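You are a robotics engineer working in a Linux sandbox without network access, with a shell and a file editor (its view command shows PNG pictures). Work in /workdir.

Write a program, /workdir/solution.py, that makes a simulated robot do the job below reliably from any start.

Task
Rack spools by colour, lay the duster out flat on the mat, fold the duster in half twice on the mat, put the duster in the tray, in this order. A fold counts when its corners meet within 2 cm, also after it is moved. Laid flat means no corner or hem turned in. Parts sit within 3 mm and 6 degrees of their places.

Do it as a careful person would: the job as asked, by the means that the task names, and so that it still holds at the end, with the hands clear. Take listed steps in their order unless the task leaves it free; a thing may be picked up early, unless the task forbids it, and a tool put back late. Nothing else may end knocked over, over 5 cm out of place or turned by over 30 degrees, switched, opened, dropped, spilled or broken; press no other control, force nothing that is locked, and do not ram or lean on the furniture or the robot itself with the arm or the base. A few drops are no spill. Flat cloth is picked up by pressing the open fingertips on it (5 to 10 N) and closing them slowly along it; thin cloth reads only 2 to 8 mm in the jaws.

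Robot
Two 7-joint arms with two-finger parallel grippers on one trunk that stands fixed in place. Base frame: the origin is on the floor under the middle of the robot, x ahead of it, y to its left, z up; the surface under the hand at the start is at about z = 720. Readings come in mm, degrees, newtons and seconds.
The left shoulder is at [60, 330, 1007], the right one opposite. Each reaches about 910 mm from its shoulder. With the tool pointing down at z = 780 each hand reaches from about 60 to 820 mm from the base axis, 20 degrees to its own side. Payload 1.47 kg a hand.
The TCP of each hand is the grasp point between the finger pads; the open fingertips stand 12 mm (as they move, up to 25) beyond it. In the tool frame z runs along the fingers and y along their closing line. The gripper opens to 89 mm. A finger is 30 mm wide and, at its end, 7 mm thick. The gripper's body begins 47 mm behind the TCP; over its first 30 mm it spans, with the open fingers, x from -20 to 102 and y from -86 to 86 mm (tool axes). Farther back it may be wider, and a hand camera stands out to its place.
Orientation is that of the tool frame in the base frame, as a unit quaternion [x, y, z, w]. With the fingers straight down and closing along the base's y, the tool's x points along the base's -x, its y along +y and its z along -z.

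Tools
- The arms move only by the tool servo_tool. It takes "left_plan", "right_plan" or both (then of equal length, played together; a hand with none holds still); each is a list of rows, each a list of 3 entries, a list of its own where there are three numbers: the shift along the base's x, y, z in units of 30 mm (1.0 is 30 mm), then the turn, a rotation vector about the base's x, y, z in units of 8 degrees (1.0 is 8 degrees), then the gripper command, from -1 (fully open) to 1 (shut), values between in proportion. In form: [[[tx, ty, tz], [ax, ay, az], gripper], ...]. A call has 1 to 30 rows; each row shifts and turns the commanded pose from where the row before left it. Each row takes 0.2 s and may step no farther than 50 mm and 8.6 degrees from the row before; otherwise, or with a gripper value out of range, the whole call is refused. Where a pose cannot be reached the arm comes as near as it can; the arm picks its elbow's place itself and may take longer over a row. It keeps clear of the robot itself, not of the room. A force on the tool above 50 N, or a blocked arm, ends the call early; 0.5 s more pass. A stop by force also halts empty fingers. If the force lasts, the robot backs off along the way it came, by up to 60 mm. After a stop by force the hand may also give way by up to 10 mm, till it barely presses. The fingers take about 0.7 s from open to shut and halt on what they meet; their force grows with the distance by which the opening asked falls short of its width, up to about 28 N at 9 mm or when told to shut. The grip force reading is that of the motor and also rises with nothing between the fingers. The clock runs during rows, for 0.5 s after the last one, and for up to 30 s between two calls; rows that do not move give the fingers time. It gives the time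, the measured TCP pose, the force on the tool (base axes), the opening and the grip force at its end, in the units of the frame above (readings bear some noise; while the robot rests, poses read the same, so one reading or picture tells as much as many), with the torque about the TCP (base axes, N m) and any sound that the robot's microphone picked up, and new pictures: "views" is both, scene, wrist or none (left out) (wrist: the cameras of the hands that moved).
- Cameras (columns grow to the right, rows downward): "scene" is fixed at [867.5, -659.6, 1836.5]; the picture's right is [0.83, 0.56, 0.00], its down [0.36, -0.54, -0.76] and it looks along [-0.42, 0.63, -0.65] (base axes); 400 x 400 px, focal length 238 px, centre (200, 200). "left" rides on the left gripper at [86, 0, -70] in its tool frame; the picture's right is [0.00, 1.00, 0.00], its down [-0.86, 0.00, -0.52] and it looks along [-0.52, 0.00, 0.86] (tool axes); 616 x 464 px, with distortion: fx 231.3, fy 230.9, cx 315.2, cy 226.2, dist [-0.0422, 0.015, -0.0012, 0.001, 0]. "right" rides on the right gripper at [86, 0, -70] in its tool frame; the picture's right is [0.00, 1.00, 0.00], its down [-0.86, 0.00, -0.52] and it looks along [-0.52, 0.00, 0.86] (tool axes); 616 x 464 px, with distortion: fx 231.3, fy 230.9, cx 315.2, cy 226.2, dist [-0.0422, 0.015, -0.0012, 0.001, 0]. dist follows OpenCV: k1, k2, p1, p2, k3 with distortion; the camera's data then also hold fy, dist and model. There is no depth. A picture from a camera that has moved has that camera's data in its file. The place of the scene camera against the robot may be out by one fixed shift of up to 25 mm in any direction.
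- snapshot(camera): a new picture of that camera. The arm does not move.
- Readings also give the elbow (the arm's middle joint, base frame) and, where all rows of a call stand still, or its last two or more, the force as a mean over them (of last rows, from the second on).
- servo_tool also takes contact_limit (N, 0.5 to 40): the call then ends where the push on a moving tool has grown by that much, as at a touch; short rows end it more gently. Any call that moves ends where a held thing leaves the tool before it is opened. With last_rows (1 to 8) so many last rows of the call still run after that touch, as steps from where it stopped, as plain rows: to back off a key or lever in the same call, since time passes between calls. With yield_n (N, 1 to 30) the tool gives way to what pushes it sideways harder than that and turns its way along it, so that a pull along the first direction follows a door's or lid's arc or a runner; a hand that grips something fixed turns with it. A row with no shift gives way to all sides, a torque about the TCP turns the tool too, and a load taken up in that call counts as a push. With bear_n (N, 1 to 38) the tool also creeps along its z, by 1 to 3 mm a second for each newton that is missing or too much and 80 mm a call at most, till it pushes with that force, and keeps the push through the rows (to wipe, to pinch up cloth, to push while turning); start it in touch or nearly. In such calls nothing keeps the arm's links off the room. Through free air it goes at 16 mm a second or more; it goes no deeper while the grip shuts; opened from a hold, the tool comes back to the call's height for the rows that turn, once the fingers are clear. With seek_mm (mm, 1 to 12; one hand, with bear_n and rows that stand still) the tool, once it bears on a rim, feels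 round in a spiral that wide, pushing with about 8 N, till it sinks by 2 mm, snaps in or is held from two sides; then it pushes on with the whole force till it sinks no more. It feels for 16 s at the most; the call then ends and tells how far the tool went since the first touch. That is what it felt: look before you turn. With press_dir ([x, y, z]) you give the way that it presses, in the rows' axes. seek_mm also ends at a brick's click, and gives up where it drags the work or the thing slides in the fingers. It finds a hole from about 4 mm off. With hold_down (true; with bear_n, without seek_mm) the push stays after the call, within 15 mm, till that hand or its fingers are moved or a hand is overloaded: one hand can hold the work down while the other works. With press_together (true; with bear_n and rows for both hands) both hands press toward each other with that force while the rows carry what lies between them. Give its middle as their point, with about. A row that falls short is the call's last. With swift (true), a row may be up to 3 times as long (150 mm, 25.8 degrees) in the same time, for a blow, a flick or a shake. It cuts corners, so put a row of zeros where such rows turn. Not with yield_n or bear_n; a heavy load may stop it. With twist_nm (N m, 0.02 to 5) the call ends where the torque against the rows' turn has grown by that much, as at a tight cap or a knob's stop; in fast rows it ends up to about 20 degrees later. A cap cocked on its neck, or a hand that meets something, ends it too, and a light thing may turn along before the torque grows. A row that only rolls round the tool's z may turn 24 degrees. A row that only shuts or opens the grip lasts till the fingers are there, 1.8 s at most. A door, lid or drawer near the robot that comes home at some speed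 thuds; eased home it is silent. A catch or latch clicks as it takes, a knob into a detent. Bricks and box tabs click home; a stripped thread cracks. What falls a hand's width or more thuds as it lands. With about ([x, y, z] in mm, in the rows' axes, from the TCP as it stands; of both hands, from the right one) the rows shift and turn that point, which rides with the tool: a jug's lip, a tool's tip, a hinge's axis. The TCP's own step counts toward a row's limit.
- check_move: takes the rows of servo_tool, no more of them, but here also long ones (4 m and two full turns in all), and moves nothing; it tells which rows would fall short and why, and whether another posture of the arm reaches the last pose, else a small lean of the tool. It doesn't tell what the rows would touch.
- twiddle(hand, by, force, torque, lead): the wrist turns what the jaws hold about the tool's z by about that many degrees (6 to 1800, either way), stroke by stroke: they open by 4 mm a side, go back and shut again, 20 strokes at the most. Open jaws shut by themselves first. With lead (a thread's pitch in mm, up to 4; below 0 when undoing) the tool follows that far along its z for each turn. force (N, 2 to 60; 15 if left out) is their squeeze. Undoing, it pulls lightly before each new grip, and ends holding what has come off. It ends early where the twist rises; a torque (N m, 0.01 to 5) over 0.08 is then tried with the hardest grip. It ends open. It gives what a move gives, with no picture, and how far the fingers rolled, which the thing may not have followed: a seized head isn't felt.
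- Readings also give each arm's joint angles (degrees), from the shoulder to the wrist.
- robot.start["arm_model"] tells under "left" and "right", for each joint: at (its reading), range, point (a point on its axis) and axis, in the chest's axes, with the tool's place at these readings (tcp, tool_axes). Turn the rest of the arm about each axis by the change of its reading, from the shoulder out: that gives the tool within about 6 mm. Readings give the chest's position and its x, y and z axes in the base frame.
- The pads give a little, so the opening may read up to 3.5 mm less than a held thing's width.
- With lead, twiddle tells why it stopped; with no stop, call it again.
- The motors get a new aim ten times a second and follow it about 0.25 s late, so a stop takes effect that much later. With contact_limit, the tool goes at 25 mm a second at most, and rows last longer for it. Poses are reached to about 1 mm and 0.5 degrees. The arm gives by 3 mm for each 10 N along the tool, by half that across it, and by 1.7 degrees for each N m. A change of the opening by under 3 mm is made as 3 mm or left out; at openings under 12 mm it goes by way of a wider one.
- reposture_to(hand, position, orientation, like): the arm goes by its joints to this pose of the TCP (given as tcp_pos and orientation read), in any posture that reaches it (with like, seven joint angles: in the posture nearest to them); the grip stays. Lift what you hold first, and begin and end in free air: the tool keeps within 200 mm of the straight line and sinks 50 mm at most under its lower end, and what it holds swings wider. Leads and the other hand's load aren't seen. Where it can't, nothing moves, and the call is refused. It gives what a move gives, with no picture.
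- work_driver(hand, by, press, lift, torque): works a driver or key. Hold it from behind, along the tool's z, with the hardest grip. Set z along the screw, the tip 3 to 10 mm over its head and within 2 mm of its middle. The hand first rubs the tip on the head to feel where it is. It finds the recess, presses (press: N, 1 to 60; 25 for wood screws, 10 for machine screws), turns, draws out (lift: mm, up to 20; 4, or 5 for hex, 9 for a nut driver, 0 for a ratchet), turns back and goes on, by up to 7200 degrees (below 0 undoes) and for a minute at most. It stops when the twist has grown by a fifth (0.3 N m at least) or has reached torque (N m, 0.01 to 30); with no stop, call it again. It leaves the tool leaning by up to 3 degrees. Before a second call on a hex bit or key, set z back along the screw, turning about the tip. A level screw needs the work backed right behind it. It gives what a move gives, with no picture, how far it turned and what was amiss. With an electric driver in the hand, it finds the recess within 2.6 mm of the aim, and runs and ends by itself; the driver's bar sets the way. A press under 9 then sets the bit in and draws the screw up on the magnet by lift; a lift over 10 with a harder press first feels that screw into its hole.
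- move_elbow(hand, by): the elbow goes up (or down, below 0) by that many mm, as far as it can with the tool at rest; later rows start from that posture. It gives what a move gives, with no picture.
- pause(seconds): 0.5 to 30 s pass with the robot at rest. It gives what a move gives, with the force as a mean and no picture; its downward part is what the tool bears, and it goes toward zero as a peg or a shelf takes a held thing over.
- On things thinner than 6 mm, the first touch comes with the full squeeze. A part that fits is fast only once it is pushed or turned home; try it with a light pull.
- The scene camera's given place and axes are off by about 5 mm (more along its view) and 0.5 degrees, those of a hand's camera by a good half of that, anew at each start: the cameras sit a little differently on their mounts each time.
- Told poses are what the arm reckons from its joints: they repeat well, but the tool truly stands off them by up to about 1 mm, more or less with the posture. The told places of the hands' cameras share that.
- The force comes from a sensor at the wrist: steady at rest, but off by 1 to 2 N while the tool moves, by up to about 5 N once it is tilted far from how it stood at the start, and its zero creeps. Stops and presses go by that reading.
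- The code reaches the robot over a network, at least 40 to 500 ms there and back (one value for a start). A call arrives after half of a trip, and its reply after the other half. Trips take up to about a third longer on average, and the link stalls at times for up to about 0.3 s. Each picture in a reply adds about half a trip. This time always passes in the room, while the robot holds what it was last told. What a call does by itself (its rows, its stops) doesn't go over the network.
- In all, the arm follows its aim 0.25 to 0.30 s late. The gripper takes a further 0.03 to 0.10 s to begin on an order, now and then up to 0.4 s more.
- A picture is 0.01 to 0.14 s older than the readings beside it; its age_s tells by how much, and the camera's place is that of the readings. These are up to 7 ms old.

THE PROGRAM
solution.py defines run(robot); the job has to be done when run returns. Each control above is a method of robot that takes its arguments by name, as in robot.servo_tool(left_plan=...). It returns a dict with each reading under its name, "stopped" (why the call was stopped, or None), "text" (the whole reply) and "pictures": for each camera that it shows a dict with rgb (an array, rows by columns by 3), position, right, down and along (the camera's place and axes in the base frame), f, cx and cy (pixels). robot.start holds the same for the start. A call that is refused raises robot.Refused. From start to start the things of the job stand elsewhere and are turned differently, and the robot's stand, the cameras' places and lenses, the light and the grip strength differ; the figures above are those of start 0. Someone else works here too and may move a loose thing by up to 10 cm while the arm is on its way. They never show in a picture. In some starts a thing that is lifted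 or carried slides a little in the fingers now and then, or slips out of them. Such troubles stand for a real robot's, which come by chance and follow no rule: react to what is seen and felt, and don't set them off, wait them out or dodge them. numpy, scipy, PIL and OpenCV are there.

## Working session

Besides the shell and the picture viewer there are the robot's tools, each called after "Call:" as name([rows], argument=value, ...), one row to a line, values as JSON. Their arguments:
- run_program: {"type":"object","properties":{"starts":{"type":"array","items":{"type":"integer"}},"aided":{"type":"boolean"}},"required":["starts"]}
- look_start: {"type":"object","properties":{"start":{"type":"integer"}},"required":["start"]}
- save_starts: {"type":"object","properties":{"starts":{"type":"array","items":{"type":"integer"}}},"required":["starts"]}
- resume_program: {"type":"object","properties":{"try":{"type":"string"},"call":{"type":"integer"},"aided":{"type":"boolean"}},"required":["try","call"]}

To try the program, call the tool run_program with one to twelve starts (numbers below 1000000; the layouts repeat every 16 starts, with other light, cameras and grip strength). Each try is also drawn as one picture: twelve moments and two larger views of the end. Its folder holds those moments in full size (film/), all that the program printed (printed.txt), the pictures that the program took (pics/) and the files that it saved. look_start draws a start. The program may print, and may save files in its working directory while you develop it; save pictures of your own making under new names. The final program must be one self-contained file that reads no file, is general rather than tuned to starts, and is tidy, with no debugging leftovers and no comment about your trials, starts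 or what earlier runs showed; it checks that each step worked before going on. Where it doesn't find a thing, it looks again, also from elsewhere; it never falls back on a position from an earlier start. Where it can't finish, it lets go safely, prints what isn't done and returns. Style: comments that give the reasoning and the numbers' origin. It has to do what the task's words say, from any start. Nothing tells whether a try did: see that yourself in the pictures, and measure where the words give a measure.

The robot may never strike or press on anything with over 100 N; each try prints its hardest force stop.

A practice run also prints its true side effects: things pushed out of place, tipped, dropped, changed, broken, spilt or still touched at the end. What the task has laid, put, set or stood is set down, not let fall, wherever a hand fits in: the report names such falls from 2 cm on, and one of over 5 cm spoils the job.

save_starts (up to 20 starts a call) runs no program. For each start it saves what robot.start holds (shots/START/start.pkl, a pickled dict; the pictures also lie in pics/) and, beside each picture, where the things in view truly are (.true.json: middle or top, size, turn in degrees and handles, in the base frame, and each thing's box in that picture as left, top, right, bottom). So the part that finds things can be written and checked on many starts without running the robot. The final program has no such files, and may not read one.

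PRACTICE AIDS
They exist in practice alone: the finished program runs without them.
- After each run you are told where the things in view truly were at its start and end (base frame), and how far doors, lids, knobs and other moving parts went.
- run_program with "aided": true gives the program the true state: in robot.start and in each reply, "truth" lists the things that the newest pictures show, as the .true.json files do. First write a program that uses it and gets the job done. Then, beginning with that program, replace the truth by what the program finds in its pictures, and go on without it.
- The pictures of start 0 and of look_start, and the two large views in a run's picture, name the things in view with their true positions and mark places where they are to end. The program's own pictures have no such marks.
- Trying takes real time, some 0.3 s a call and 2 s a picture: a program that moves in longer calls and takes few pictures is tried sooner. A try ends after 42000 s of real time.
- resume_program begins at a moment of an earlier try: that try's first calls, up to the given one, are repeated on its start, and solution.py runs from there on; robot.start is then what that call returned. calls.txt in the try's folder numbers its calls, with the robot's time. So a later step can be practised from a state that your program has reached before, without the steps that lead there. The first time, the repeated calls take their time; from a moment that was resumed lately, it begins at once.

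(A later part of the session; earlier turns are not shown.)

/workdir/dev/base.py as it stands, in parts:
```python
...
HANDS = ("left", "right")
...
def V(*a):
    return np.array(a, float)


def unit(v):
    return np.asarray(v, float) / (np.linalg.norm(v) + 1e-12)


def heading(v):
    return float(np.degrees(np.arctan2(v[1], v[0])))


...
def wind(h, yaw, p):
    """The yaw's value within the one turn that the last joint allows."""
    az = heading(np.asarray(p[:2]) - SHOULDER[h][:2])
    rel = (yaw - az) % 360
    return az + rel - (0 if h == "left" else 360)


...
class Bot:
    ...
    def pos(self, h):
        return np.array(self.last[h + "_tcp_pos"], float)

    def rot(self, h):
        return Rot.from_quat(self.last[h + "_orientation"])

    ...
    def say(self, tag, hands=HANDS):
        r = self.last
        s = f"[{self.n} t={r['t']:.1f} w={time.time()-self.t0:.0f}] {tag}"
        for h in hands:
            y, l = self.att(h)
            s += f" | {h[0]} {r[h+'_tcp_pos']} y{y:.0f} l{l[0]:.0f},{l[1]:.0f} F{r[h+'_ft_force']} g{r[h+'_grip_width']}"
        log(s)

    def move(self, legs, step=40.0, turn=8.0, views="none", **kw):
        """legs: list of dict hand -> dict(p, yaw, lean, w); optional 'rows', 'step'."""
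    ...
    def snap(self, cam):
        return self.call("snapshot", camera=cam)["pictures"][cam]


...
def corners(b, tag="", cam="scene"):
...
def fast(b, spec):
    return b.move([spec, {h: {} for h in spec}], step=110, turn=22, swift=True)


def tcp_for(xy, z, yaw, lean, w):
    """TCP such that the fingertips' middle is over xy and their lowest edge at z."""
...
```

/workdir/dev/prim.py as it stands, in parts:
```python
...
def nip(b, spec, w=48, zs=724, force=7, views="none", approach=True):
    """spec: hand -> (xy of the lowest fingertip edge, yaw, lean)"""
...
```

```bash
cd /workdir && cat dev/prim.py dev/vis.py dev/e14.py dev/e17.py dev/e9.py; cat dev/mk.sh dev/r.sh
```

```text
def look(b, mat, tag="", h="left", z=1040):
    o = "right" if h == "left" else "left"
    s = 1 if h == "left" else -1
    up = {k: dict(z=max(b.pos(k)[2], 830)) for k in HANDS}
    if min(b.pos(k)[2] for k in HANDS) < 825:
        b.move(up)
    yaw = 90 * s
    fast(b, {h: dict(p=V(mat[0], mat[1] - s * 60, z), yaw=wind(h, yaw, mat), w=89, auto=1),
             o: dict(p=V(mat[0] - 80, mat[1] - s * 400, 960), lean=(0, 0))})
    return corners(b, tag, h)


def drag(b, spec, force=4, w=0, zs=724, step=12, views="none"):
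    """spec: hand -> (xy, shift, yaw)"""
    hs = list(spec)
    at = {}
    for h in hs:
        xy, d, yaw = spec[h]
        yw = wind(h, yaw, xy)
        far = max((np.array(xy), np.array(xy) + d), key=lambda q: np.linalg.norm(q - SHOULDER[h][:2]))
        at[h] = (yw, lean_for(h, V(*far, 750), 630))
    fast(b, {h: dict(p=tcp_for(spec[h][0], zs + 80, *at[h], w), yaw=at[h][0], lean=at[h][1], w=w) for h in hs})
    b.move([{h: dict(p=tcp_for(spec[h][0], zs + 15, *at[h], w)) for h in hs}, {**{h: dict(p=tcp_for(spec[h][0], zs + 1, *at[h], w)) for h in hs}, "step": 8}])
    b.move([{**{h: {} for h in hs}, "rows": 3}, {**{h: dict(d=V(*spec[h][1], 0)) for h in hs}, "step": step}], bear_n=force, views=views)
    b.say("dragged", hs)


def pinch_both(b, spec, w=40, zs=724, force=7, views="none"):
    """spec: hand -> (xy, yaw[, lean])"""
    hs = list(spec)
    at = {}
    for h in hs:
        xy, yaw = spec[h][:2]
        at[h] = (wind(h, yaw, xy), spec[h][2] if len(spec[h]) > 2 else lean_for(h, V(*xy, 750), 632, along=direction(yaw)))
    fast(b, {h: dict(p=tcp_for(spec[h][0], zs + 80, *at[h], w), yaw=at[h][0], lean=at[h][1], w=w) for h in hs})
    b.move([{h: dict(p=tcp_for(spec[h][0], zs + 15, *at[h], w)) for h in hs}, {**{h: dict(p=tcp_for(spec[h][0], zs + 1, *at[h], w)) for h in hs}, "step": 8}])
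    b.move([{**{h: {} for h in hs}, "rows": 3}, {**{h: dict(w=0, d=V(*direction(at[h][0]), 0) * 1.5) for h in hs}, "rows": int(w / 5)}, {h: {} for h in hs}], bear_n=force, views=views)
    b.say("pinched", hs)


def trial(b, h, xy, yaw, w, rows, force, zs=724, lean=(0, 0), lift=30, views="none", tag="", back=True):
    yw = wind(h, yaw, xy)
    fast(b, {h: dict(p=tcp_for(xy, zs + 70, yw, lean, w), yaw=yw, lean=lean, w=w)})
    b.move([{h: dict(p=tcp_for(xy, zs + 12, yw, lean, w))}, {h: dict(p=tcp_for(xy, zs + 1, yw, lean, w)), "step": 8}])
    b.move([{h: {}, "rows": 3}], bear_n=force)
    z0, f0, q0 = b.pos(h)[2], b.last[h + "_ft_force"], b.last[h + "_ft_torque"]
    e = V(*direction(yaw), 0) * (0.2 * rows if rows > 3 else 0)
    b.move([{h: dict(w=0, d=e), "rows": rows}, {h: {}}], bear_n=force, views=views)
    g, z1, f1 = b.last[h + "_grip_width"], b.pos(h)[2], b.last[h + "_ft_force"]
    b.move([{h: dict(d=V(0, 0, lift))}], step=15, views=views)
    log(f"{tag} {h[0]} w{w} rows{rows} F{force}: z {z0} F{f0} T{q0} -> z {z1} Fz{f1[2]} g {g} -> {b.last[h + '_grip_width']}")
    if back:
        b.move([{h: dict(z=z1 + 1), "step": 15}, {h: dict(w=w), "rows": 2}, {h: dict(z=830)}])


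def grab(b, h, xy, yaw, w=60, zs=724, force=7, lean=None, views="none", approach=True, tries=4):
    yw = wind(h, yaw, xy)
    ln = lean_for(h, V(*xy, 750), 632, along=direction(yaw)) if lean is None else lean
    if approach:
        fast(b, {h: dict(p=tcp_for(xy, zs + 70, yw, ln, w), yaw=yw, lean=ln, w=w)})
    for k in range(tries):
        legs = [] if k == 0 else [{h: dict(d=V(0, 0, 15))}, {h: dict(w=w)}]
        b.move(legs + [{h: dict(p=tcp_for(xy, zs + 12, yw, ln, w), yaw=yw, lean=ln, w=w)}, {h: dict(p=tcp_for(xy, zs + 1, yw, ln, w)), "step": 8}])
        b.move([{h: {}, "rows": 3}, {h: dict(w=0, d=V(*direction(yaw), 0) * 1.5), "rows": int(w / 6)}, {h: {}}], bear_n=force, views=views)
        b.say(f"grab w{w} F{force}", [h])
        if b.last[h + "_grip_width"] > 1.55:
            return True
        w = min(w + 9, 88)
    return False


def nip(b, spec, w=48, zs=724, force=7, views="none", approach=True):
    """spec: hand -> (xy of the lowest fingertip edge, yaw, lean)"""
    hs = list(spec)
    at = {h: (wind(h, spec[h][1], spec[h][0]), np.array(spec[h][2], float)) for h in hs}
    xy = {h: spec[h][0] + unit(at[h][1]) * 15 * min(1, np.linalg.norm(at[h][1]) / 8) for h in hs}
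    if approach:
        fast(b, {h: dict(p=tcp_for(xy[h], zs + 70, *at[h], w), yaw=at[h][0], lean=at[h][1], w=w) for h in hs})
    b.move([{h: dict(p=tcp_for(xy[h], zs + 12, *at[h], w), yaw=at[h][0], lean=at[h][1], w=w) for h in hs}, {**{h: dict(p=tcp_for(xy[h], zs + 1.5, *at[h], w)) for h in hs}, "step": 8}])
    b.move([{**{h: {} for h in hs}, "rows": 2}, {**{h: dict(w=18) for h in hs}, "rows": 3}, {h: dict(w=0) for h in hs}], bear_n=force, views=views)
    b.say(f"nip w{w}", hs)


class View:
    """One picture with its camera: maps between pixels and the base frame."""

    def __init__(self, pic):
        self.rgb = np.asarray(pic["rgb"])
        self.eye = np.array(pic["position"], float)
        self.axes = np.array([pic["right"], pic["down"], pic["along"]], float)
        self.K = np.array([[pic["f"], 0, pic["cx"]], [0, pic.get("fy", pic["f"]), pic["cy"]], [0, 0, 1.0]])
        self.K[:2, 2] -= 0.5
        self.dist = np.array(pic.get("dist", np.zeros(5)), float)

    def pixels(self, pts):
        q = (np.asarray(pts, float) - self.eye) @ self.axes.T
        depth = np.maximum(q[..., 2], 1e-6)
        x, y = q[..., 0] / depth, q[..., 1] / depth
        far = x * x + y * y > 4.0
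        x, y = np.where(far, 3.0, x), np.where(far, 3.0, y)
        r2 = x * x + y * y
        k1, k2, p1, p2, k3 = self.dist
        k = 1 + r2 * (k1 + r2 * (k2 + r2 * k3))
        u = x * k + 2 * p1 * x * y + p2 * (r2 + 2 * x * x)
        v = y * k + p1 * (r2 + 2 * y * y) + 2 * p2 * x * y
        return np.stack([self.K[0, 0] * u + self.K[0, 2], self.K[1, 1] * v + self.K[1, 2]], -1)

    def rays(self, px):
        n = cv2.undistortPointsIter(np.asarray(px, float).reshape(-1, 1, 2), self.K, self.dist, None, None, (3, 20, 1e-9)).reshape(-1, 2)
        return np.c_[n, np.ones(len(n))] @ self.axes

    def on_plane(self, px, z):
        d = self.rays(px)
        return self.eye + d * ((z - self.eye[2]) / d[:, 2])[:, None]

    def plan(self, centre, half, z, scale=1.0, image=None):
        return Plan(self, centre, half, z, scale, image)


class Plan:
    """A picture redrawn as seen straight from above on the level z: columns along y, rows along x."""

    def __init__(self, view, centre, half, z, scale=1.0, image=None):
        half = np.broadcast_to(half, 2)
        self.view, self.z, self.scale = view, z, scale
        self.origin = np.asarray(centre[:2], float) - half
        x, y = np.meshgrid(*[self.origin[i] + scale * np.arange(int(2 * half[i] / scale) + 1) for i in (0, 1)], indexing="ij")
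        self.xy = np.stack([x, y], -1)
        self.px = view.pixels(np.stack([x, y, np.full_like(x, z)], -1)).astype(np.float32)
        self.rgb = self.warp(view.rgb if image is None else image)
        self.seen = self.warp(np.full(view.rgb.shape[:2], 255, np.uint8)) == 255

    def warp(self, image):
        return cv2.remap(image, self.px, None, cv2.INTER_LINEAR)

    def mm(self, col_row):
        return self.origin + self.scale * np.asarray(col_row, float)[..., ::-1]

    def cell(self, xy):
        return ((np.asarray(xy, float)[..., :2] - self.origin) / self.scale)[..., ::-1]


def yellowness(rgb):
    c = rgb.astype(np.float32) + 4
    return (c[..., 0] + c[..., 1] - 2 * c[..., 2]) / c.sum(-1)


def run(robot):
    b = Bot(robot)
    mat = V(600, 25, 723)
    L, R = HANDS
    c = corners(b, "start", "left")[:, :2]
    u = unit(c[0] - c[1] + c[3] - c[2]); v = V(-u[1], u[0])
    yaw = {L: heading(u) + 180, R: heading(u)}
    lean = {L: u * 14, R: u * 0}
    nip(b, {L: ((c[0] + c[3]) / 2 - u * 22, yaw[L], lean[L]), R: ((c[2] + c[1]) / 2 + u * 12, yaw[R], lean[R])}, views="wrist")
    corners(b, "nip", None)
    p0 = {h: b.pos(h) for h in HANDS}
    def at(dy, z, dx=-25):
        return {h: dict(p=p0[h] + V(*(v * dy + u * dx), z)) for h in HANDS}
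    b.move([at(0, 110, 0), at(-110, 130)], step=20, views="wrist"); b.say("top")
    corners(b, "top", None)
    b.move([at(-110 + 110 * np.sin(a) + 25 * a, 11 + 115 * np.cos(a)) for a in np.radians(np.arange(15, 91, 15))], step=20); b.say("down")
    corners(b, "down", None)
    b.move([{h: dict(w=30) for h in HANDS}, {h: {} for h in HANDS}]); b.say("open")
    b.move([{h: dict(d=V(*(v * 50), 0)) for h in HANDS}, {h: dict(d=V(0, 0, 100)) for h in HANDS}], step=15); b.say("swept")
    fast(b, {R: dict(p=V(450, -300, 950), lean=(0, 0))})
    look(b, mat, "fold1")


def run(robot):
    b = Bot(robot)
    mat = V(600, 25, 723)
    L, R = HANDS
    c = corners(b, "start", "left")[:, :2]
    a, e = (c[0] + c[3]) / 2, (c[2] + c[1]) / 2
    u = unit(a - e); v = V(-u[1], u[0])
    hem = (c[0] + c[1]) / 2; crease = hem + v * 135
    yaw = {R: wind(R, heading(v), hem), L: wind(L, heading(-v), hem)}
    lean = {R: v * 15, L: -v * 10}
    w = 50
    fast(b, {L: dict(p=tcp_for(crease, 800, yaw[L], lean[L], w), yaw=yaw[L], lean=lean[L], w=w), R: dict(p=tcp_for(hem, 800, yaw[R], lean[R], w), yaw=yaw[R], lean=lean[R], w=w)})
    b.move([{R: dict(p=tcp_for(hem + v * 19, 738, yaw[R], lean[R], w))}, {R: dict(p=tcp_for(hem + v * 19, 727, yaw[R], lean[R], w)), "step": 8}], views="wrist")
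    b.move([{R: {}, "rows": 2}, {R: dict(d=V(*(v * 22), 0)), "step": 8}], bear_n=3); b.say("peeled", [R])
    b.move([{R: dict(d=V(0, 0, 15))}, {R: dict(d=V(*(-v * 20), 0))}], views="wrist")
    corners(b, "peeled", None)
    nip(b, {R: (hem + v * 4, yaw[R], lean[R]), L: (crease - v * 3, yaw[L], lean[L])}, w=w, views="wrist", approach=False)
    corners(b, "nip", None)
    tip = {h: b.pos(h)[:2] + b.rot(h).apply([0, 0, 26])[:2] for h in HANDS}
    def at(dx, z, tilt=0):
        return {h: dict(p=tcp_for(tip[h] + u * dx, 724 + z, yaw[h], lean[h] + u * tilt, 0), lean=lean[h] + u * tilt) for h in HANDS}
    b.move([at(0, 120), at(40, 135)], step=20, views="wrist"); b.say("top")
    corners(b, "top", None)
    b.move([at(40 - dx, z, t) for dx, z, t in ((30, 115, 5), (90, 85, 15), (140, 45, 30), (170, 12, 40), (190, 10, 40))], step=20, views="wrist"); b.say("down")
    corners(b, "down", None)
    b.move([{h: dict(w=30) for h in HANDS}, {h: {} for h in HANDS}]); b.say("open")
    b.move([{h: dict(d=V(*(-u * 40), 8)) for h in HANDS}, {h: dict(d=V(0, 0, 100)) for h in HANDS}], step=15); b.say("swept")
    fast(b, {R: dict(p=V(450, -300, 950), lean=(0, 0))})
    look(b, mat, "fold2")
def one_hand_lay(b, mat):
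    L = "left"
    u = direction(90)
    C = mat[:2] + V(-70, -110)
    p = b.pos(L)
    b.move([{L: dict(z=800), "step": 20}, {L: dict(p=V(*(p[:2] * .6 + mat[:2] * .4), 1050), auto=1)}, {L: dict(p=V(*(C + u * 40), 1170), yaw=90, auto=1)}], step=40); b.say("lift", [L])
    b.move([{L: dict(d=V(0, 0, 0)), "rows": 3}]); corners(b, "hang", "scene")
    legs = []
    for k in range(3):
        legs += [{L: dict(d=V(70, 0, 0))}, {L: dict(d=V(-70, 0, 0))}]
    b.move(legs + [{L: {}, "rows": 8}], step=150, swift=True); corners(b, "shaken", "scene")
    legs = [{L: dict(p=V(*(C + u * 390 * np.sin(a)), 752 + 365 * np.cos(a) * (1 - 0.25 * np.sin(2 * a))), auto=1)} for a in np.radians(np.arange(0, 91, 15))]
    b.move(legs, step=30); b.say("down", [L])


def trailing(b, mat):
    v = View(b.snap("right"))
    cs = corners(b, "down", None)
    pl = v.plan(mat[:2] + V(0, 60), (230, 240), 724, 1.0)
    m = (cv2.GaussianBlur(yellowness(pl.rgb), (0, 0), 1) > 0.3) & (pl.rgb[..., 1] > 0.62 * pl.rgb[..., 0])
    n, lab, st, _ = cv2.connectedComponentsWithStats(m.astype(np.uint8))
    pts = pl.xy[lab == 1 + np.argmax(st[1:, 4])]
    dist = np.linalg.norm(pts - b.pos("left")[:2], axis=1)
    tip = pts[np.argmax(dist)]
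    near = pts[np.linalg.norm(pts - tip, axis=1) < 50]
    inward = unit(near.mean(0) - tip)
    log(f"   tip {tip} len {dist.max():.0f} wedge {len(near) / 2500 / np.pi * 360:.0f}")
    return tip, inward, dist.max()


def run(robot):
    b = Bot(robot)
    d = truth(robot.start, "duster")[0]
    mat = np.array(truth(robot.start, "mat")[0]["top"])
    c = np.array(d["own_corners"][0])
    L, R = "left", "right"
    look = dict(p=V(mat[0] - 70, mat[1] - 130, 960), yaw=-270, auto=1, w=89)
    park = dict(p=V(mat[0] - 120, min(mat[1] - 400, -250), 980), yaw=-270, lean=(0, 0), w=89)
    fast(b, {R: park})
    pinch2(b, L, c[:2] - direction(55) * 22, 55, w=38, zs=721)
    for k in range(4):
        one_hand_lay(b, mat)
        fast(b, {R: look})
        tip, inward, length = trailing(b, mat)
        if length > 350:
            break
        fast(b, {R: park})
        b.move([{L: dict(w=45)}, {L: dict(z=860)}])
        pinch2(b, L, tip + inward * 28, heading(-inward), inward=inward)
    pinch2(b, R, tip + inward * 28, heading(-inward), inward=inward)
    x0 = mat[0] + 170
    span = np.linalg.norm(b.pos(L)[:2] - b.pos(R)[:2]) - 30
    yc = mat[1] + 25
    b.move([{R: dict(z=800, d=V(0, 10, 0)), L: dict(z=800, d=V(0, -10, 0)), "step": 20}, {L: dict(p=V(mat[0], yc + span / 2, 990), auto=1), R: dict(p=V(mat[0], yc - span / 2, 990), yaw=-90, auto=1)}], step=30); b.say("both")
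    stretch(b, 1.0, 5, 6)
    corners(b, "taut", "scene")
    yl, yr = b.pos(L)[1], b.pos(R)[1]
    x0 = mat[0] - 215
    legs = []
    for a in np.radians(np.arange(0, 91, 15)):
        x, z = x0 + 195 * np.sin(a), 753 + 200 * np.cos(a) * (1 - 0.25 * np.sin(2 * a))
        legs.append({L: dict(p=V(x, yl, z), auto=1), R: dict(p=V(x, yr, z), auto=1)})
    b.move(legs, step=30); b.say("laid")
    b.move([{L: dict(w=45), R: dict(w=45)}, {L: {}, R: {}}, {L: dict(z=900), R: dict(z=900)}], step=30)
    fast(b, {L: dict(p=V(mat[0] - 60, mat[1], 1020), yaw=wind(L, 20, mat), w=89, auto=1), R: park})
    corners(b, "triangle", L)
#!/bin/bash
cd /workdir/dev; cat "$@" > ../solution.py; python3 -m py_compile ../solution.py && echo built
#!/bin/bash
# r.sh RUNPREFIX [cols] : log + top views of left/right pictures
cd /workdir
for d in runs/$1*; do echo "== $d"; cut -c1-${W:-200} $d/log.txt | tail -${N:-25}; done
python3 dev/top.py ${2:-4} ${S:-1.3} ${H:-240} $(ls runs/$1*/p[0-9]*_${C:-left}.png)
```

```bash
cd /workdir && cat > dev/e20.py <<'EOF'


def run(robot):
    b = Bot(robot)
    mat = V(600, 25, 723)
    L, R = HANDS
    c = corners(b, "start", "left")[:, :2]
    a, e = (c[0] + c[3]) / 2, (c[2] + c[1]) / 2
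    u = unit(a - e); v = V(-u[1], u[0])
    hem = (c[0] + c[1]) / 2; crease = hem + v * 135
    yaw = {R: wind(R, heading(v), hem), L: wind(L, heading(-v), hem)}
    fast(b, {R: dict(p=V(*(hem - v * 130), 800), yaw=yaw[R], lean=v * 30, w=89)})
    nip(b, {L: (crease - v * 11, yaw[L], (0, 0))}, w=50, views="wrist")
    b.snap(R); corners(b, "nip", None)
    p0 = b.pos(L)
    for z in (40, 80, 120, 160):
        b.move([{L: dict(p=p0 + V(0, 0, z))}], step=15)
        b.snap(R); corners(b, f"z{z}", None); b.say("up", [L])
    b.move([{L: dict(p=p0 + V(0, 0, 200))}], step=15)
    b.snap(R); corners(b, "hang", None); b.snap("scene")
EOF
dev/mk.sh base.py vis.py prim.py e20.py; cat dev/top.py dev/crop.py dev/mont.py
```

```text
built
exec(open('/workdir/dev/off.py').read())
# top.py cols scale half files
cols,sc,half=int(sys.argv[1]),float(sys.argv[2]),float(sys.argv[3])
T=[]
for f in sys.argv[4:]:
    v=load(f); d=tr(v,'duster')
    if not d: continue
    d=d[0]
    pl=v.plan(d['centre'],half,724,sc); im=pl.rgb.copy()
    for i,c in enumerate(d['own_corners']): mark(im,pl,v.on_plane(v.pixels(c),724)[0],txt=f'{i}:{c[2]-723:.0f}')
    cv2.putText(im,f.split('/')[-2][:14]+' '+os.path.basename(f)[:4]+f" {d['lies_open']} top{d['top_z']:.0f}",(3,im.shape[0]-6),0,.45,(255,255,255),1)
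    T.append(im)
show(T,cols)
import sys,cv2,numpy as np,os
# crop.py cols x0 y0 x1 y1 scale files
cols=int(sys.argv[1]); x0,y0,x1,y1=map(int,sys.argv[2:6]); k=float(sys.argv[6]); T=[]
for f in sys.argv[7:]:
    im=cv2.resize(cv2.imread(f)[y0:y1,x0:x1],None,fx=k,fy=k,interpolation=cv2.INTER_CUBIC); cv2.putText(im,os.path.basename(f)[:4],(3,14),0,.45,(0,0,255),1); T.append(im)
while len(T)%cols: T.append(T[0]*0)
cv2.imwrite('/workdir/dev/v/a.png',np.vstack([np.hstack(T[i:i+cols]) for i in range(0,len(T),cols)]))
import sys,cv2,numpy as np,glob,os
# mont.py out cols scale files...
out,cols,sc=sys.argv[1],int(sys.argv[2]),float(sys.argv[3])
fs=sys.argv[4:]
W,H=int(616*sc),int(464*sc)
t=[]
for f in fs:
    im=cv2.imread(f); k=min(W/im.shape[1],H/im.shape[0]); im=cv2.resize(im,None,fx=k,fy=k,interpolation=cv2.INTER_AREA if k<1 else cv2.INTER_CUBIC)
    c=np.zeros((H,W,3),np.uint8); c[:min(H,im.shape[0]),:min(W,im.shape[1])]=im[:H,:W]
    p=f.split('/')
    cv2.putText(c,(p[1][:14]+' ' if len(p)>2 else '')+os.path.basename(f)[:-4],(3,H-6),0,.45,(0,255,255),1); t.append(c)
while len(t)%cols: t.append(np.zeros((H,W,3),np.uint8))
cv2.imwrite('/workdir/dev/v/'+out+'.png',np.vstack([np.hstack(t[i:i+cols]) for i in range(0,len(t),cols)]))
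```

Call:
resume_program(try="027_start0", call=107, aided=true)

```text
start 0: the program ran to its end; ended at 243 s after 17 calls; force stops 0; side effects: duster is still touched; picture: runs/032_start0/film.png
truly, at the start (base frame, mm): spool middle [555.0, -374.0, 746.0], turned -101.0 degrees; spool middle [434.0, -334.0, 746.0], turned -98.0 degrees; spool middle [573.0, -455.0, 746.0], turned 7.0 degrees; spool middle [548.0, -297.0, 746.0], turned 128.0 degrees; spool middle [487.0, -427.0, 746.0], turned 179.0 degrees; spool middle [679.0, -333.0, 746.0], turned 95.0 degrees; duster middle [516.0, 349.0, 737.0], its own corners [[547.0, 467.0, 721.0], [516.0, 372.0, 720.0], [438.0, 277.0, 721.0], [550.0, 338.0, 721.0]], 26% lying open; mat top [600.0, 25.0, 723.0], turned -90.0 degrees; duster tray top [730.0, 350.0, 724.0], turned -90.0 degrees; spool rack middle [605.0, -205.0, 749.0], turned -90.0 degrees
truly, at the end (base frame, mm): spool middle [555.0, -374.0, 746.0], turned -101.0 degrees; spool middle [434.0, -334.0, 746.0], turned -98.0 degrees; spool middle [573.0, -455.0, 746.0], turned 7.0 degrees; spool middle [548.0, -297.0, 746.0], turned 128.0 degrees; spool middle [487.0, -427.0, 746.0], turned 179.0 degrees; spool middle [679.0, -333.0, 746.0], turned 95.0 degrees; duster middle [595.0, 96.0, 837.0], its own corners [[596.0, 132.0, 729.0], [564.0, 126.0, 735.0], [574.0, 46.0, 767.0], [628.0, 45.0, 766.0]], 14% lying open; mat top [600.0, 25.0, 723.0], turned -90.0 degrees; duster tray top [730.0, 350.0, 724.0], turned -90.0 degrees; spool rack middle [605.0, -205.0, 749.0], turned -90.0 degrees; tray middle [730.0, 350.0, 731.0], turned -90.0 degrees
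```

```bash
cd /workdir && cut -c1-220 runs/032*/log.txt; python3 dev/crop.py 3 130 0 500 330 1.2 runs/032*/p*_right.png
```

```text
   C start [[750, -9, 724], [455, -26, 724], [454, -30, 727], [748, -14, 724]] top 737.0 open 0.52
[5 t=234.2 w=19] nip w50 | l [596.9, 103.8, 749.1] y273 l0,-0 F[-0.7, -1.9, 6.4] g2.1
   C nip [[751, 7, 724], [456, -14, 724], [465, -9, 735], [736, 6, 725]] top 744.0 open 0.47
   C z40 [[747, 14, 724], [465, -11, 724], [477, -9, 728], [731, 15, 725]] top 769.0 open 0.43
[8 t=235.9 w=29] up | l [595.1, 106.4, 784.2] y273 l-0,0 F[0.3, -0.3, -0.2] g2.1
   C z80 [[734, 34, 724], [484, 1, 724], [491, 0, 724], [718, 33, 725]] top 815.0 open 0.35
[10 t=237.7 w=37] up | l [597.1, 103.6, 829.8] y273 l-0,0 F[0.1, -0.5, -0.4] g2.1
   C z120 [[706, 63, 724], [513, 27, 724], [520, 22, 724], [691, 60, 725]] top 854.0 open 0.24
[12 t=239.3 w=45] up | l [596.1, 103.9, 868.2] y273 l-0,0 F[0.1, -0.3, -0.5] g2.1
   C z160 [[656, 115, 724], [549, 76, 724], [566, 44, 730], [623, 45, 728]] top 895.0 open 0.15
[14 t=240.9 w=51] up | l [597.6, 103.9, 909.7] y273 l-0,0 F[0.3, -0.5, -0.4] g2.1
   C hang [[599, 133, 730], [568, 129, 735], [572, 47, 767], [627, 44, 767]] top 934.0 open 0.14
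```

View /workdir/dev/v/a.png

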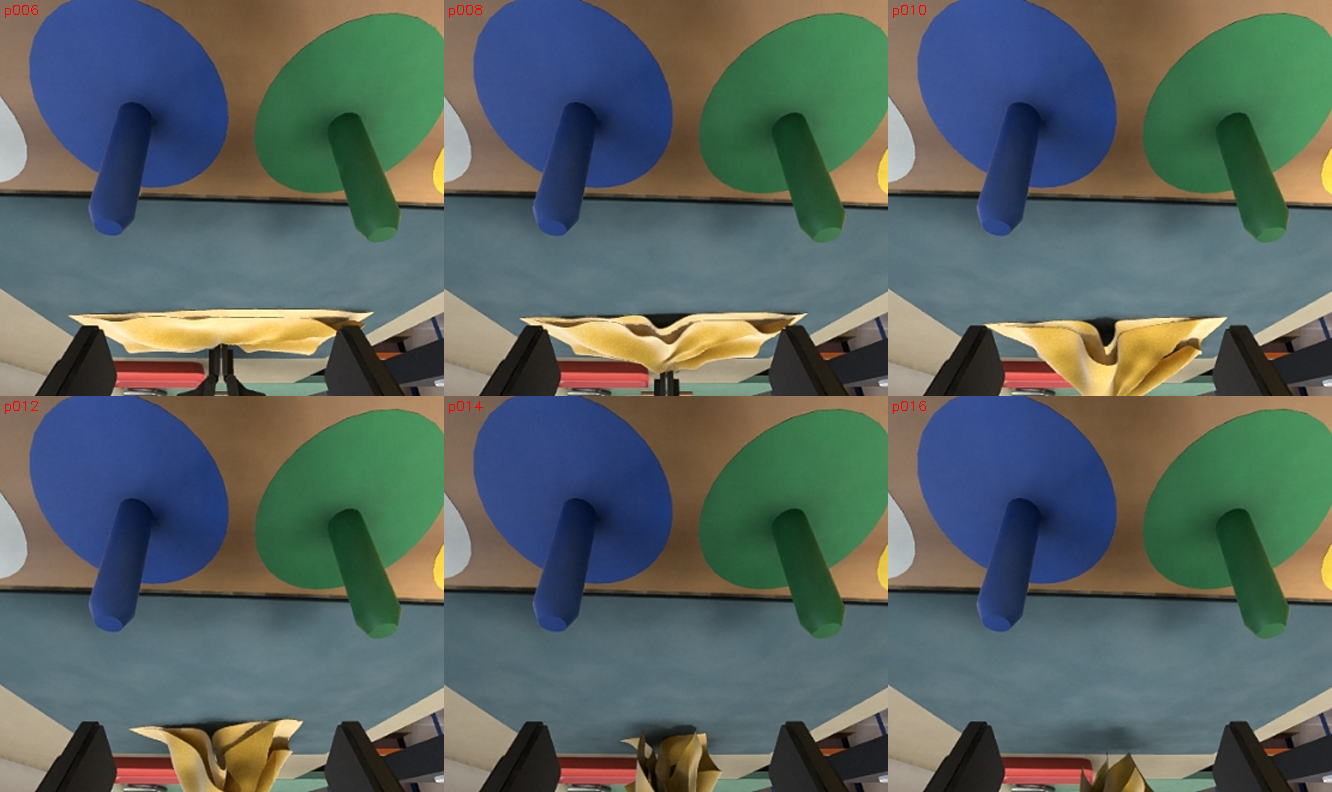

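```bash
cd /workdir && for r in 022 029 031; do echo == $r; cut -c1-230 runs/$r*/log.txt | head -12; done; cat dev/e15.py | head -30
```

```text
== 022
   C start [[594, 185, 728], [591, 184, 724], [602, -90, 724], [602, -91, 725]] top 730.0 open 0.52
[5 t=236.1 w=22] grab w70 F7 | r [457.2, 41.9, 751.8] y2 l20,1 F[-0.3, -2.9, 6.9] g2.4
[6 t=237.6 w=27] up | r [456.2, 42.2, 783.5] y2 l20,1 F[0.1, 0.3, -0.4] g2.4
   C up [[579, 177, 729], [580, 177, 724], [589, -85, 724], [586, -83, 725]] top 772.0 open 0.45
[8 t=239.2 w=32] up | r [456.3, 41.9, 818.9] y2 l20,1 F[0.1, 0.5, -0.2] g2.4
   C up [[570, 158, 729], [571, 157, 724], [582, -69, 724], [580, -67, 725]] top 807.0 open 0.38
[10 t=240.9 w=38] up | r [456.5, 42.1, 853.8] y2 l20,1 F[0.4, 0.5, -0.3] g2.4
   C up [[560, 129, 724], [561, 128, 724], [571, -46, 724], [569, -43, 725]] top 842.0 open 0.27
== 029
   C start [[750, -9, 724], [455, -26, 724], [454, -30, 727], [748, -14, 724]] top 737.0 open 0.52
[4 t=229.7 w=10] peeled | r [599.9, 17.7, 750.5] y-267 l-1,15 F[-0.4, -0.1, 2.6] g48.3
   C peeled [[751, -9, 724], [455, -26, 724], [459, -25, 727], [743, -7, 725]] top 734.0 open 0.52
[7 t=240.5 w=54] nip w50 | r [602.8, -0.9, 751.6] y-267 l-0,15 F[-1.0, 0.6, 7.8] g3.1 | l [596.7, 100.3, 750.9] y273 l1,-10 F[-1.2, -1.2, 7.3] g2.1
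   C nip [[736, -14, 724], [477, -19, 724], [480, -19, 728], [724, -6, 725]] top 747.0 open 0.43
[8 t=243.4 w=67] top | l [635.7, 104.5, 881.8] y273 l0,-10 F[0.5, -1.7, -0.1] g2.1 | r [641.4, 0.0, 881.4] y-267 l-1,15 F[-0.3, 1.4, -0.4] g2.8
   C top [[651, -20, 724], [630, -16, 726], [614, -9, 732], [663, -6, 740]] top 874.0 open 0.13
   ! 9 right hand out of reach, approached as far as the arm can: row 13 (row 13: joint 2, 7 at its end (1 is at the shoulder); short by 7.0 mm and 1.0 degrees)
[9 t=247.7 w=86] down | l [451.0, 91.9, 763.3] y273 l41,-8 F[2.0, -2.1, -1.2] g2.1 | r [461.9, -9.7, 768.7] y-266 l38,17 F[-0.1, 0.9, 0.0] g2.8
   C down [[607, -26, 724], [606, -5, 724], [581, -16, 724], [596, -8, 726]] top 763.0 open 0.25
[10 t=249.2 w=93] open | l [450.8, 91.7, 763.0] y273 l41,-8 F[2.0, -1.7, -1.1] g30.1 | r [462.4, -9.7, 768.8] y-266 l38,17 F[0.0, 0.5, -0.2] g30.1
   ! 11 right hand out of reach, approached as far as the arm can: row 2 (row 2: joint 2, 7 at its end (1 is at the shoulder); short by 15.0 mm and 1.0 degrees)
== 031
   C start [[750, -9, 724], [455, -26, 724], [454, -30, 727], [748, -14, 724]] top 737.0 open 0.52
[4 t=235.3 w=34] nip w50 | l [596.7, 100.4, 750.8] y273 l1,-10 F[-2.2, 0.6, 6.8] g2.4
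   C nip [[747, 4, 724], [455, 1, 724], [455, 5, 725], [742, 3, 724]] top 740.0 open 0.47
   C up [[746, 5, 724], [455, 1, 724], [454, 5, 725], [741, 4, 724]] top 750.0 open 0.46
   C up [[744, 8, 724], [455, 1, 724], [454, 5, 725], [739, 7, 725]] top 764.0 open 0.46
[8 t=241.1 w=58] astride | l [596.0, 102.6, 776.5] y273 l1,-10 F[0.4, -0.4, -0.3] g2.4 | r [599.3, 18.0, 755.2] y-267 l-1,15 F[-0.1, -0.1, -0.4] g48.3
[9 t=248.6 w=88] shut | l [596.0, 102.6, 776.5] y273 l1,-10 F[0.4, -0.3, -0.4] g2.4 | r [598.6, 16.2, 755.7] y-267 l-1,15 F[-0.1, 0.4, -0.1] g2.1
   C shut [[744, 8, 724], [455, 1, 724], [467, -6, 726], [730, -1, 724]] top 764.0 open 0.46
[11 t=252.7 w=109] top | l [660.4, 106.2, 883.9] y273 l1,-10 F[0.4, -0.6, 0.1] g2.4 | r [663.3, 19.5, 885.3] y-267 l-1,15 F[-0.2, 0.7, -0.4] g2.1
   C top [[683, 45, 724], [575, 88, 724], [661, 5, 728], [676, 13, 729]] top 881.0 open 0.15
[12 t=257.2 w=131] down | l [460.7, 95.4, 763.5] y273 l24,-9 F[1.6, -1.1, -0.5] g2.4 | r [463.4, 8.9, 763.0] y-267 l23,16 F[0.4, 0.5, -0.2] g2.1
   C down [[639, 49, 728], [569, 91, 724], [601, -15, 724], [603, -5, 724]] top 759.0 open 0.29


def run(robot):
    b = Bot(robot)
    mat = V(600, 25, 723)
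    L, R = HANDS
    c = corners(b, "start", "left")[:, :2]
    a, e = (c[0] + c[1]) / 2, (c[2] + c[3]) / 2
    v = unit(a - e); u = V(v[1], -v[0])
    hem = (a + e) / 2; crease = hem - u * 148
    yaw = {R: heading(u), L: heading(u) + 180}
    fast(b, {L: dict(p=V(*(hem + u * 50), 850), yaw=yaw[L], w=70, lean=-u * 28)})
    grab(b, R, crease + u * 17, yaw[R], 58, zs=725, lean=u * 15)
    b.move({R: dict(p=tcp_for(crease + u * 12, 724 + 75, yaw[R], u * 0, 0), lean=u * 0)}, step=15); b.say("up", [R])
    corners(b, "up", L)
    far = hem - u * 40
    b.move([{L: dict(p=tcp_for(far + u * 25, 780, yaw[L], -u * 28, 70))}, {L: dict(p=tcp_for(far, 733, yaw[L], -u * 28, 70)), "step": 15}], views="wrist"); b.say("astride")
    b.move([{L: dict(w=0, p=tcp_for(far, 733, yaw[L], -u * 28, 0)), "rows": 2}], views="wrist"); b.say("shut")
    apart = {R: u * 15, L: -u * 8}
    src = {R: crease + u * 17, L: crease + u * 118}
    def at(dy, z, lean):
        return {h: dict(p=tcp_for(src[h] + v * dy, z, yaw[h], apart[h] - v * lean, 0), lean=apart[h] - v * lean) for h in HANDS}
    b.move([at(0, 724 + 80, 0)], step=20, views="wrist"); b.say("level")
    b.move([at(-40, 724 + 130, 0)], step=20, views="wrist"); b.say("top")
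    corners(b, "top", None)
    b.move([at(-40 + 115 * np.sin(a) + 10 * a, 733 + 115 * np.cos(a), 0) for a in np.radians(np.arange(15, 91, 15))], step=20, views="wrist"); b.say("down")
    corners(b, "down", None)
    b.move([{h: dict(w=30) for h in HANDS}, {h: {} for h in HANDS}]); b.say("open")
    b.move([{h: dict(d=V(*(v * 55), 10)) for h in HANDS}], step=10); b.say("swept")
    b.move({h: dict(d=V(0, 0, 100)) for h in HANDS})
```

```bash
cd /workdir && cat > dev/crop.py <<'EOF'
import sys,cv2,numpy as np,os
# crop.py cols x0 y0 x1 y1 scale files   (wrist pictures are turned upright)
cols=int(sys.argv[1]); x0,y0,x1,y1=map(int,sys.argv[2:6]); k=float(sys.argv[6]); T=[]
for f in sys.argv[7:]:
    im=cv2.resize(cv2.imread(f)[y0:y1,x0:x1],None,fx=k,fy=k,interpolation=cv2.INTER_CUBIC)
    if 'scene' not in f: im=im[::-1,::-1].copy()
    cv2.putText(im,os.path.basename(f)[:4],(3,14),0,.45,(0,0,255),1); T.append(im)
while len(T)%cols: T.append(T[0]*0)
cv2.imwrite('/workdir/dev/v/a.png',np.vstack([np.hstack(T[i:i+cols]) for i in range(0,len(T),cols)]))
EOF
cat > dev/e20.py <<'EOF'


def run(robot):
    b = Bot(robot)
    mat = V(600, 25, 723)
    L, R = HANDS
    c = corners(b, "start", "left")[:, :2]
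    a, e = (c[0] + c[3]) / 2, (c[2] + c[1]) / 2
    u = unit(a - e); v = V(-u[1], u[0])
    hem = (c[0] + c[1]) / 2; crease = hem + v * 135
    yaw = {R: wind(R, heading(v), hem), L: wind(L, heading(-v), hem)}
    fast(b, {R: dict(p=V(*(hem - v * 70), 810), yaw=yaw[R], lean=v * 10, w=89)})
    lean = -v * 15
    nip(b, {L: (crease - v * 3, yaw[L], lean)}, w=50)
    b.snap(R); corners(b, "nip", None)
    tip = b.pos(L)[:2] + b.rot(L).apply([0, 0, 26])[:2]
    def at(dx, z, tilt=0, more=0):
        ln = lean + u * tilt - v * more
        return {L: dict(p=tcp_for(tip + u * dx, 724 + z, yaw[L], ln, 0), lean=ln)}
    for z in (60, 100, 130):
        b.move([at(0, z)], step=15)
        b.snap(R); corners(b, f"z{z}", None); b.say("up", [L])
    b.move([at(30, 135)] + [at(30 - dx, z, t) for dx, z, t in ((30, 120, 5), (90, 90, 15))], step=20)
    b.snap(R); corners(b, "half", None)
    b.move([at(30 - dx, z, t) for dx, z, t in ((140, 45, 25), (170, 12, 30), (180, 10, 30))], step=20); b.say("down")
    b.snap(R); corners(b, "down", None)
    b.move([{L: dict(w=30)}, {L: {}}, {L: dict(d=V(*(v * 30), 10))}, {L: dict(d=V(0, 0, 100))}], step=15)
    b.snap(R); corners(b, "free", None)
EOF
dev/mk.sh base.py vis.py prim.py e20.py
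```

```text
built
```

Call:
resume_program(try="027_start0", call=107, aided=true)

```text
start 0: the program ran to its end; ended at 241 s after 18 calls; force stops 0; side effects: none; picture: runs/033_start0/film.png
truly, at the start (base frame, mm): spool middle [555.0, -374.0, 746.0], turned -101.0 degrees; spool middle [434.0, -334.0, 746.0], turned -98.0 degrees; spool middle [573.0, -455.0, 746.0], turned 7.0 degrees; spool middle [548.0, -297.0, 746.0], turned 128.0 degrees; spool middle [487.0, -427.0, 746.0], turned 179.0 degrees; spool middle [679.0, -333.0, 746.0], turned 95.0 degrees; duster middle [516.0, 349.0, 737.0], its own corners [[547.0, 467.0, 721.0], [516.0, 372.0, 720.0], [438.0, 277.0, 721.0], [550.0, 338.0, 721.0]], 26% lying open; mat top [600.0, 25.0, 723.0], turned -90.0 degrees; duster tray top [730.0, 350.0, 724.0], turned -90.0 degrees; spool rack middle [605.0, -205.0, 749.0], turned -90.0 degrees
truly, at the end (base frame, mm): spool middle [555.0, -374.0, 746.0], turned -101.0 degrees; spool middle [434.0, -334.0, 746.0], turned -98.0 degrees; spool middle [573.0, -455.0, 746.0], turned 7.0 degrees; spool middle [548.0, -297.0, 746.0], turned 128.0 degrees; spool middle [487.0, -427.0, 746.0], turned 179.0 degrees; spool middle [679.0, -333.0, 746.0], turned 95.0 degrees; duster middle [599.0, 46.0, 725.0], its own corners [[750.0, -9.0, 724.0], [455.0, -26.0, 724.0], [454.0, -30.0, 727.0], [748.0, -14.0, 724.0]], 52% lying open; mat top [600.0, 25.0, 723.0], turned -90.0 degrees; duster tray top [730.0, 350.0, 724.0], turned -90.0 degrees; spool rack middle [605.0, -205.0, 749.0], turned -90.0 degrees
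```

```bash
cd /workdir && cut -c1-220 runs/033*/log.txt; python3 dev/crop.py 4 130 200 500 464 1 runs/033*/p*_right.png
```

```text
   C start [[750, -9, 724], [455, -26, 724], [454, -30, 727], [748, -14, 724]] top 737.0 open 0.52
   ! 3 left hand out of reach, approached as far as the arm can: row 1 (row 1: the arm would meet the other arm; short by 5.0 mm and 3.0 degrees)
   ! 4 left hand out of reach, approached as far as the arm can: row 1 (row 1: the arm would meet the other arm; short by 12.0 mm and 7.0 degrees)
   ! 5 left hand out of reach, approached as far as the arm can: row 1 (row 1: the arm would meet the robot's body; short by 0.0 mm and 0.0 degrees)
[5 t=230.3 w=5] nip w50 | l [599.7, -22.0, 1019.4] y107 l5,-4 F[0.4, -0.6, -0.1] g49.7
   C nip [[750, -9, 724], [455, -26, 724], [454, -30, 727], [748, -14, 724]] top 737.0 open 0.52
   ! 7 left hand out of reach, approached as far as the arm can: row 1 (row 1: the arm would meet the other arm; short by 15.0 mm and 1.0 degrees)
   C z60 [[750, -9, 724], [455, -26, 724], [454, -30, 727], [748, -14, 724]] top 737.0 open 0.52
[8 t=232.1 w=8] up | l [599.6, -22.1, 1019.3] y107 l5,-4 F[0.4, -0.7, 0.0] g0.0
   ! 9 left hand out of reach, approached as far as the arm can: row 1 (row 1: the arm would meet the other arm; short by 14.0 mm and 1.0 degrees)
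   C z100 [[750, -9, 724], [455, -26, 724], [454, -30, 727], [748, -14, 724]] top 737.0 open 0.52
[10 t=233.3 w=9] up | l [599.6, -22.0, 1019.3] y107 l5,-4 F[0.4, -0.7, -0.1] g0.0
   ! 11 left hand out of reach, approached as far as the arm can: row 1 (row 1: the arm would meet the other arm; short by 14.0 mm and 1.0 degrees)
   C z130 [[750, -9, 724], [455, -26, 724], [454, -30, 727], [748, -14, 724]] top 737.0 open 0.52
[12 t=234.5 w=11] up | l [599.6, -22.1, 1019.3] y107 l5,-4 F[0.3, -0.7, -0.1] g0.0
   ! 13 left hand out of reach, approached as far as the arm can: row 1 (row 1: the arm would meet the other arm; short by 19.0 mm and 2.0 degrees)
   C half [[750, -9, 724], [455, -26, 724], [454, -30, 727], [748, -14, 724]] top 737.0 open 0.52
   ! 15 left hand out of reach, approached as far as the arm can: row 1 (row 1: the arm would meet the other arm; short by 19.0 mm and 2.0 degrees)
[15 t=236.9 w=13] down | l [599.6, -22.0, 1019.3] y107 l5,-4 F[0.4, -0.7, -0.1] g0.0 | r [606.4, -87.8, 809.9] y-267 l-1,10 F[-0.1, 0.3, 0.0] g88.9
   C down [[750, -9, 724], [455, -26, 724], [454, -30, 727], [748, -14, 724]] top 737.0 open 0.52
   C free [[750, -9, 724], [455, -26, 724], [454, -30, 727], [748, -14, 724]] top 737.0 open 0.52
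```

View /workdir/dev/v/a.png

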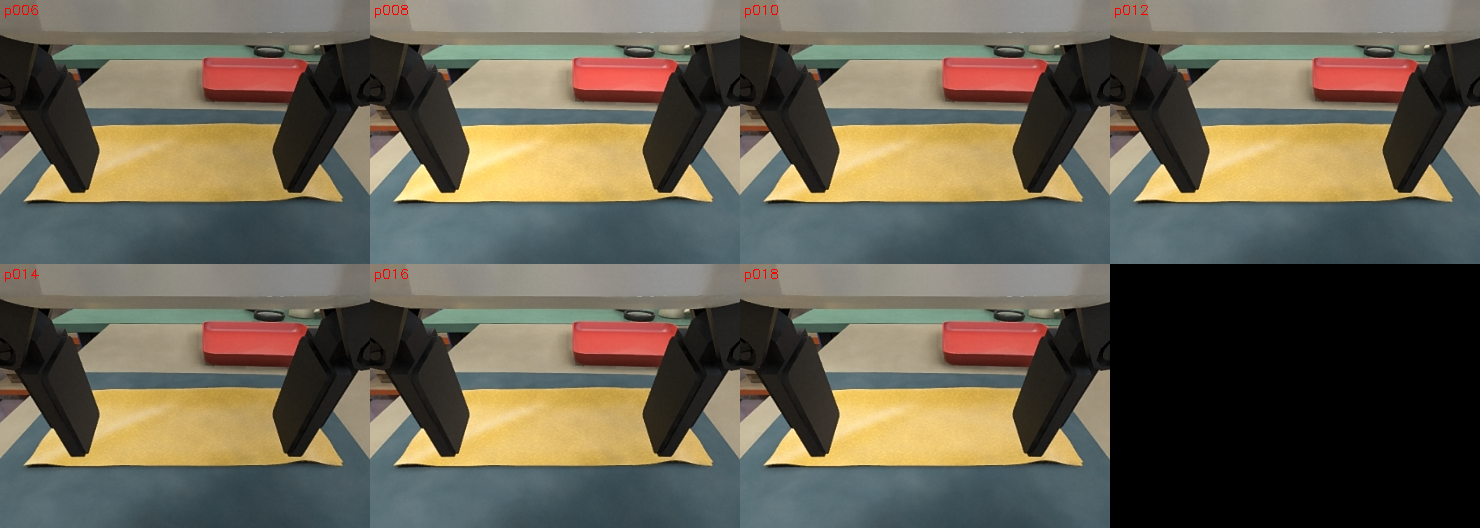

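```bash
cd /workdir && python3 - <<'EOF'
s=open('dev/e20.py').read()
s=s.replace("""    fast(b, {R: dict(p=V(*(hem - v * 70), 810), yaw=yaw[R], lean=v * 10, w=89)})
    lean = -v * 15
    nip(b, {L: (crease - v * 3, yaw[L], lean)}, w=50)
""","""    lean = -v * 15
    nip(b, {L: (crease - v * 3, yaw[L], lean)}, w=50)
    fast(b, {R: dict(p=V(*(hem - v * 70), 810), yaw=yaw[R], lean=v * 15, w=89)})
""")
open('dev/e20.py','w').write(s)
EOF
dev/mk.sh base.py vis.py prim.py e20.py
```

```text
built
```

Call:
resume_program(try="027_start0", call=107, aided=true)

```text
start 0: the program ran to its end; ended at 249 s after 18 calls; force stops 0; side effects: none; picture: runs/034_start0/film.png
truly, at the start (base frame, mm): spool middle [555.0, -374.0, 746.0], turned -101.0 degrees; spool middle [434.0, -334.0, 746.0], turned -98.0 degrees; spool middle [573.0, -455.0, 746.0], turned 7.0 degrees; spool middle [548.0, -297.0, 746.0], turned 128.0 degrees; spool middle [487.0, -427.0, 746.0], turned 179.0 degrees; spool middle [679.0, -333.0, 746.0], turned 95.0 degrees; duster middle [516.0, 349.0, 737.0], its own corners [[547.0, 467.0, 721.0], [516.0, 372.0, 720.0], [438.0, 277.0, 721.0], [550.0, 338.0, 721.0]], 26% lying open; mat top [600.0, 25.0, 723.0], turned -90.0 degrees; duster tray top [730.0, 350.0, 724.0], turned -90.0 degrees; spool rack middle [605.0, -205.0, 749.0], turned -90.0 degrees
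truly, at the end (base frame, mm): spool middle [555.0, -374.0, 746.0], turned -101.0 degrees; spool middle [434.0, -334.0, 746.0], turned -98.0 degrees; spool middle [573.0, -455.0, 746.0], turned 7.0 degrees; spool middle [548.0, -297.0, 746.0], turned 128.0 degrees; spool middle [487.0, -427.0, 746.0], turned 179.0 degrees; spool middle [679.0, -333.0, 746.0], turned 95.0 degrees; duster middle [521.0, 66.0, 735.0], its own corners [[627.0, 45.0, 724.0], [566.0, 57.0, 724.0], [580.0, 19.0, 724.0], [596.0, 25.0, 736.0]], 26% lying open; mat top [600.0, 25.0, 723.0], turned -90.0 degrees; duster tray top [730.0, 350.0, 724.0], turned -90.0 degrees; spool rack middle [605.0, -205.0, 749.0], turned -90.0 degrees; tray middle [730.0, 350.0, 731.0], turned -90.0 degrees
```

```bash
cd /workdir && cut -c1-220 runs/034*/log.txt; python3 dev/crop.py 4 130 200 500 464 1 runs/034*/p*_right.png
```

```text
   C start [[750, -9, 724], [455, -26, 724], [454, -30, 727], [748, -14, 724]] top 737.0 open 0.52
[4 t=230.5 w=16] nip w50 | l [600.9, 103.5, 756.2] y273 l2,-15 F[2.6, -1.2, 8.6] g4.5
   C nip [[751, 0, 724], [458, 12, 724], [466, 14, 726], [734, -3, 724]] top 753.0 open 0.45
   C z60 [[737, 12, 724], [464, 11, 724], [487, 5, 726], [714, 7, 724]] top 793.0 open 0.4
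[8 t=235.9 w=45] up | l [595.8, 104.4, 804.6] y273 l0,-14 F[0.3, -0.3, -0.4] g2.4
   C z100 [[706, 25, 724], [504, 30, 724], [533, 18, 725], [677, 15, 724]] top 843.0 open 0.27
[10 t=237.7 w=54] up | l [601.8, 103.1, 854.3] y273 l1,-15 F[0.5, -0.2, -0.2] g2.4
   C z130 [[679, 48, 724], [537, 44, 724], [575, 16, 726], [631, 19, 724]] top 871.0 open 0.17
[12 t=239.1 w=61] up | l [601.0, 103.5, 882.1] y273 l1,-15 F[0.4, -0.1, -0.4] g2.4
   C half [[676, 49, 724], [567, 57, 724], [605, 19, 723], [644, 28, 724]] top 833.0 open 0.2
[15 t=244.5 w=86] down | l [439.2, 94.1, 761.9] y273 l31,-13 F[2.3, -1.3, 0.0] g2.4 | r [606.7, -87.8, 810.6] y-267 l-1,15 F[0.0, 0.0, -0.1] g88.9
   C down [[627, 45, 724], [566, 57, 724], [580, 19, 724], [596, 26, 736]] top 757.0 open 0.25
   C free [[627, 45, 724], [566, 57, 724], [580, 19, 724], [596, 25, 736]] top 758.0 open 0.26
```

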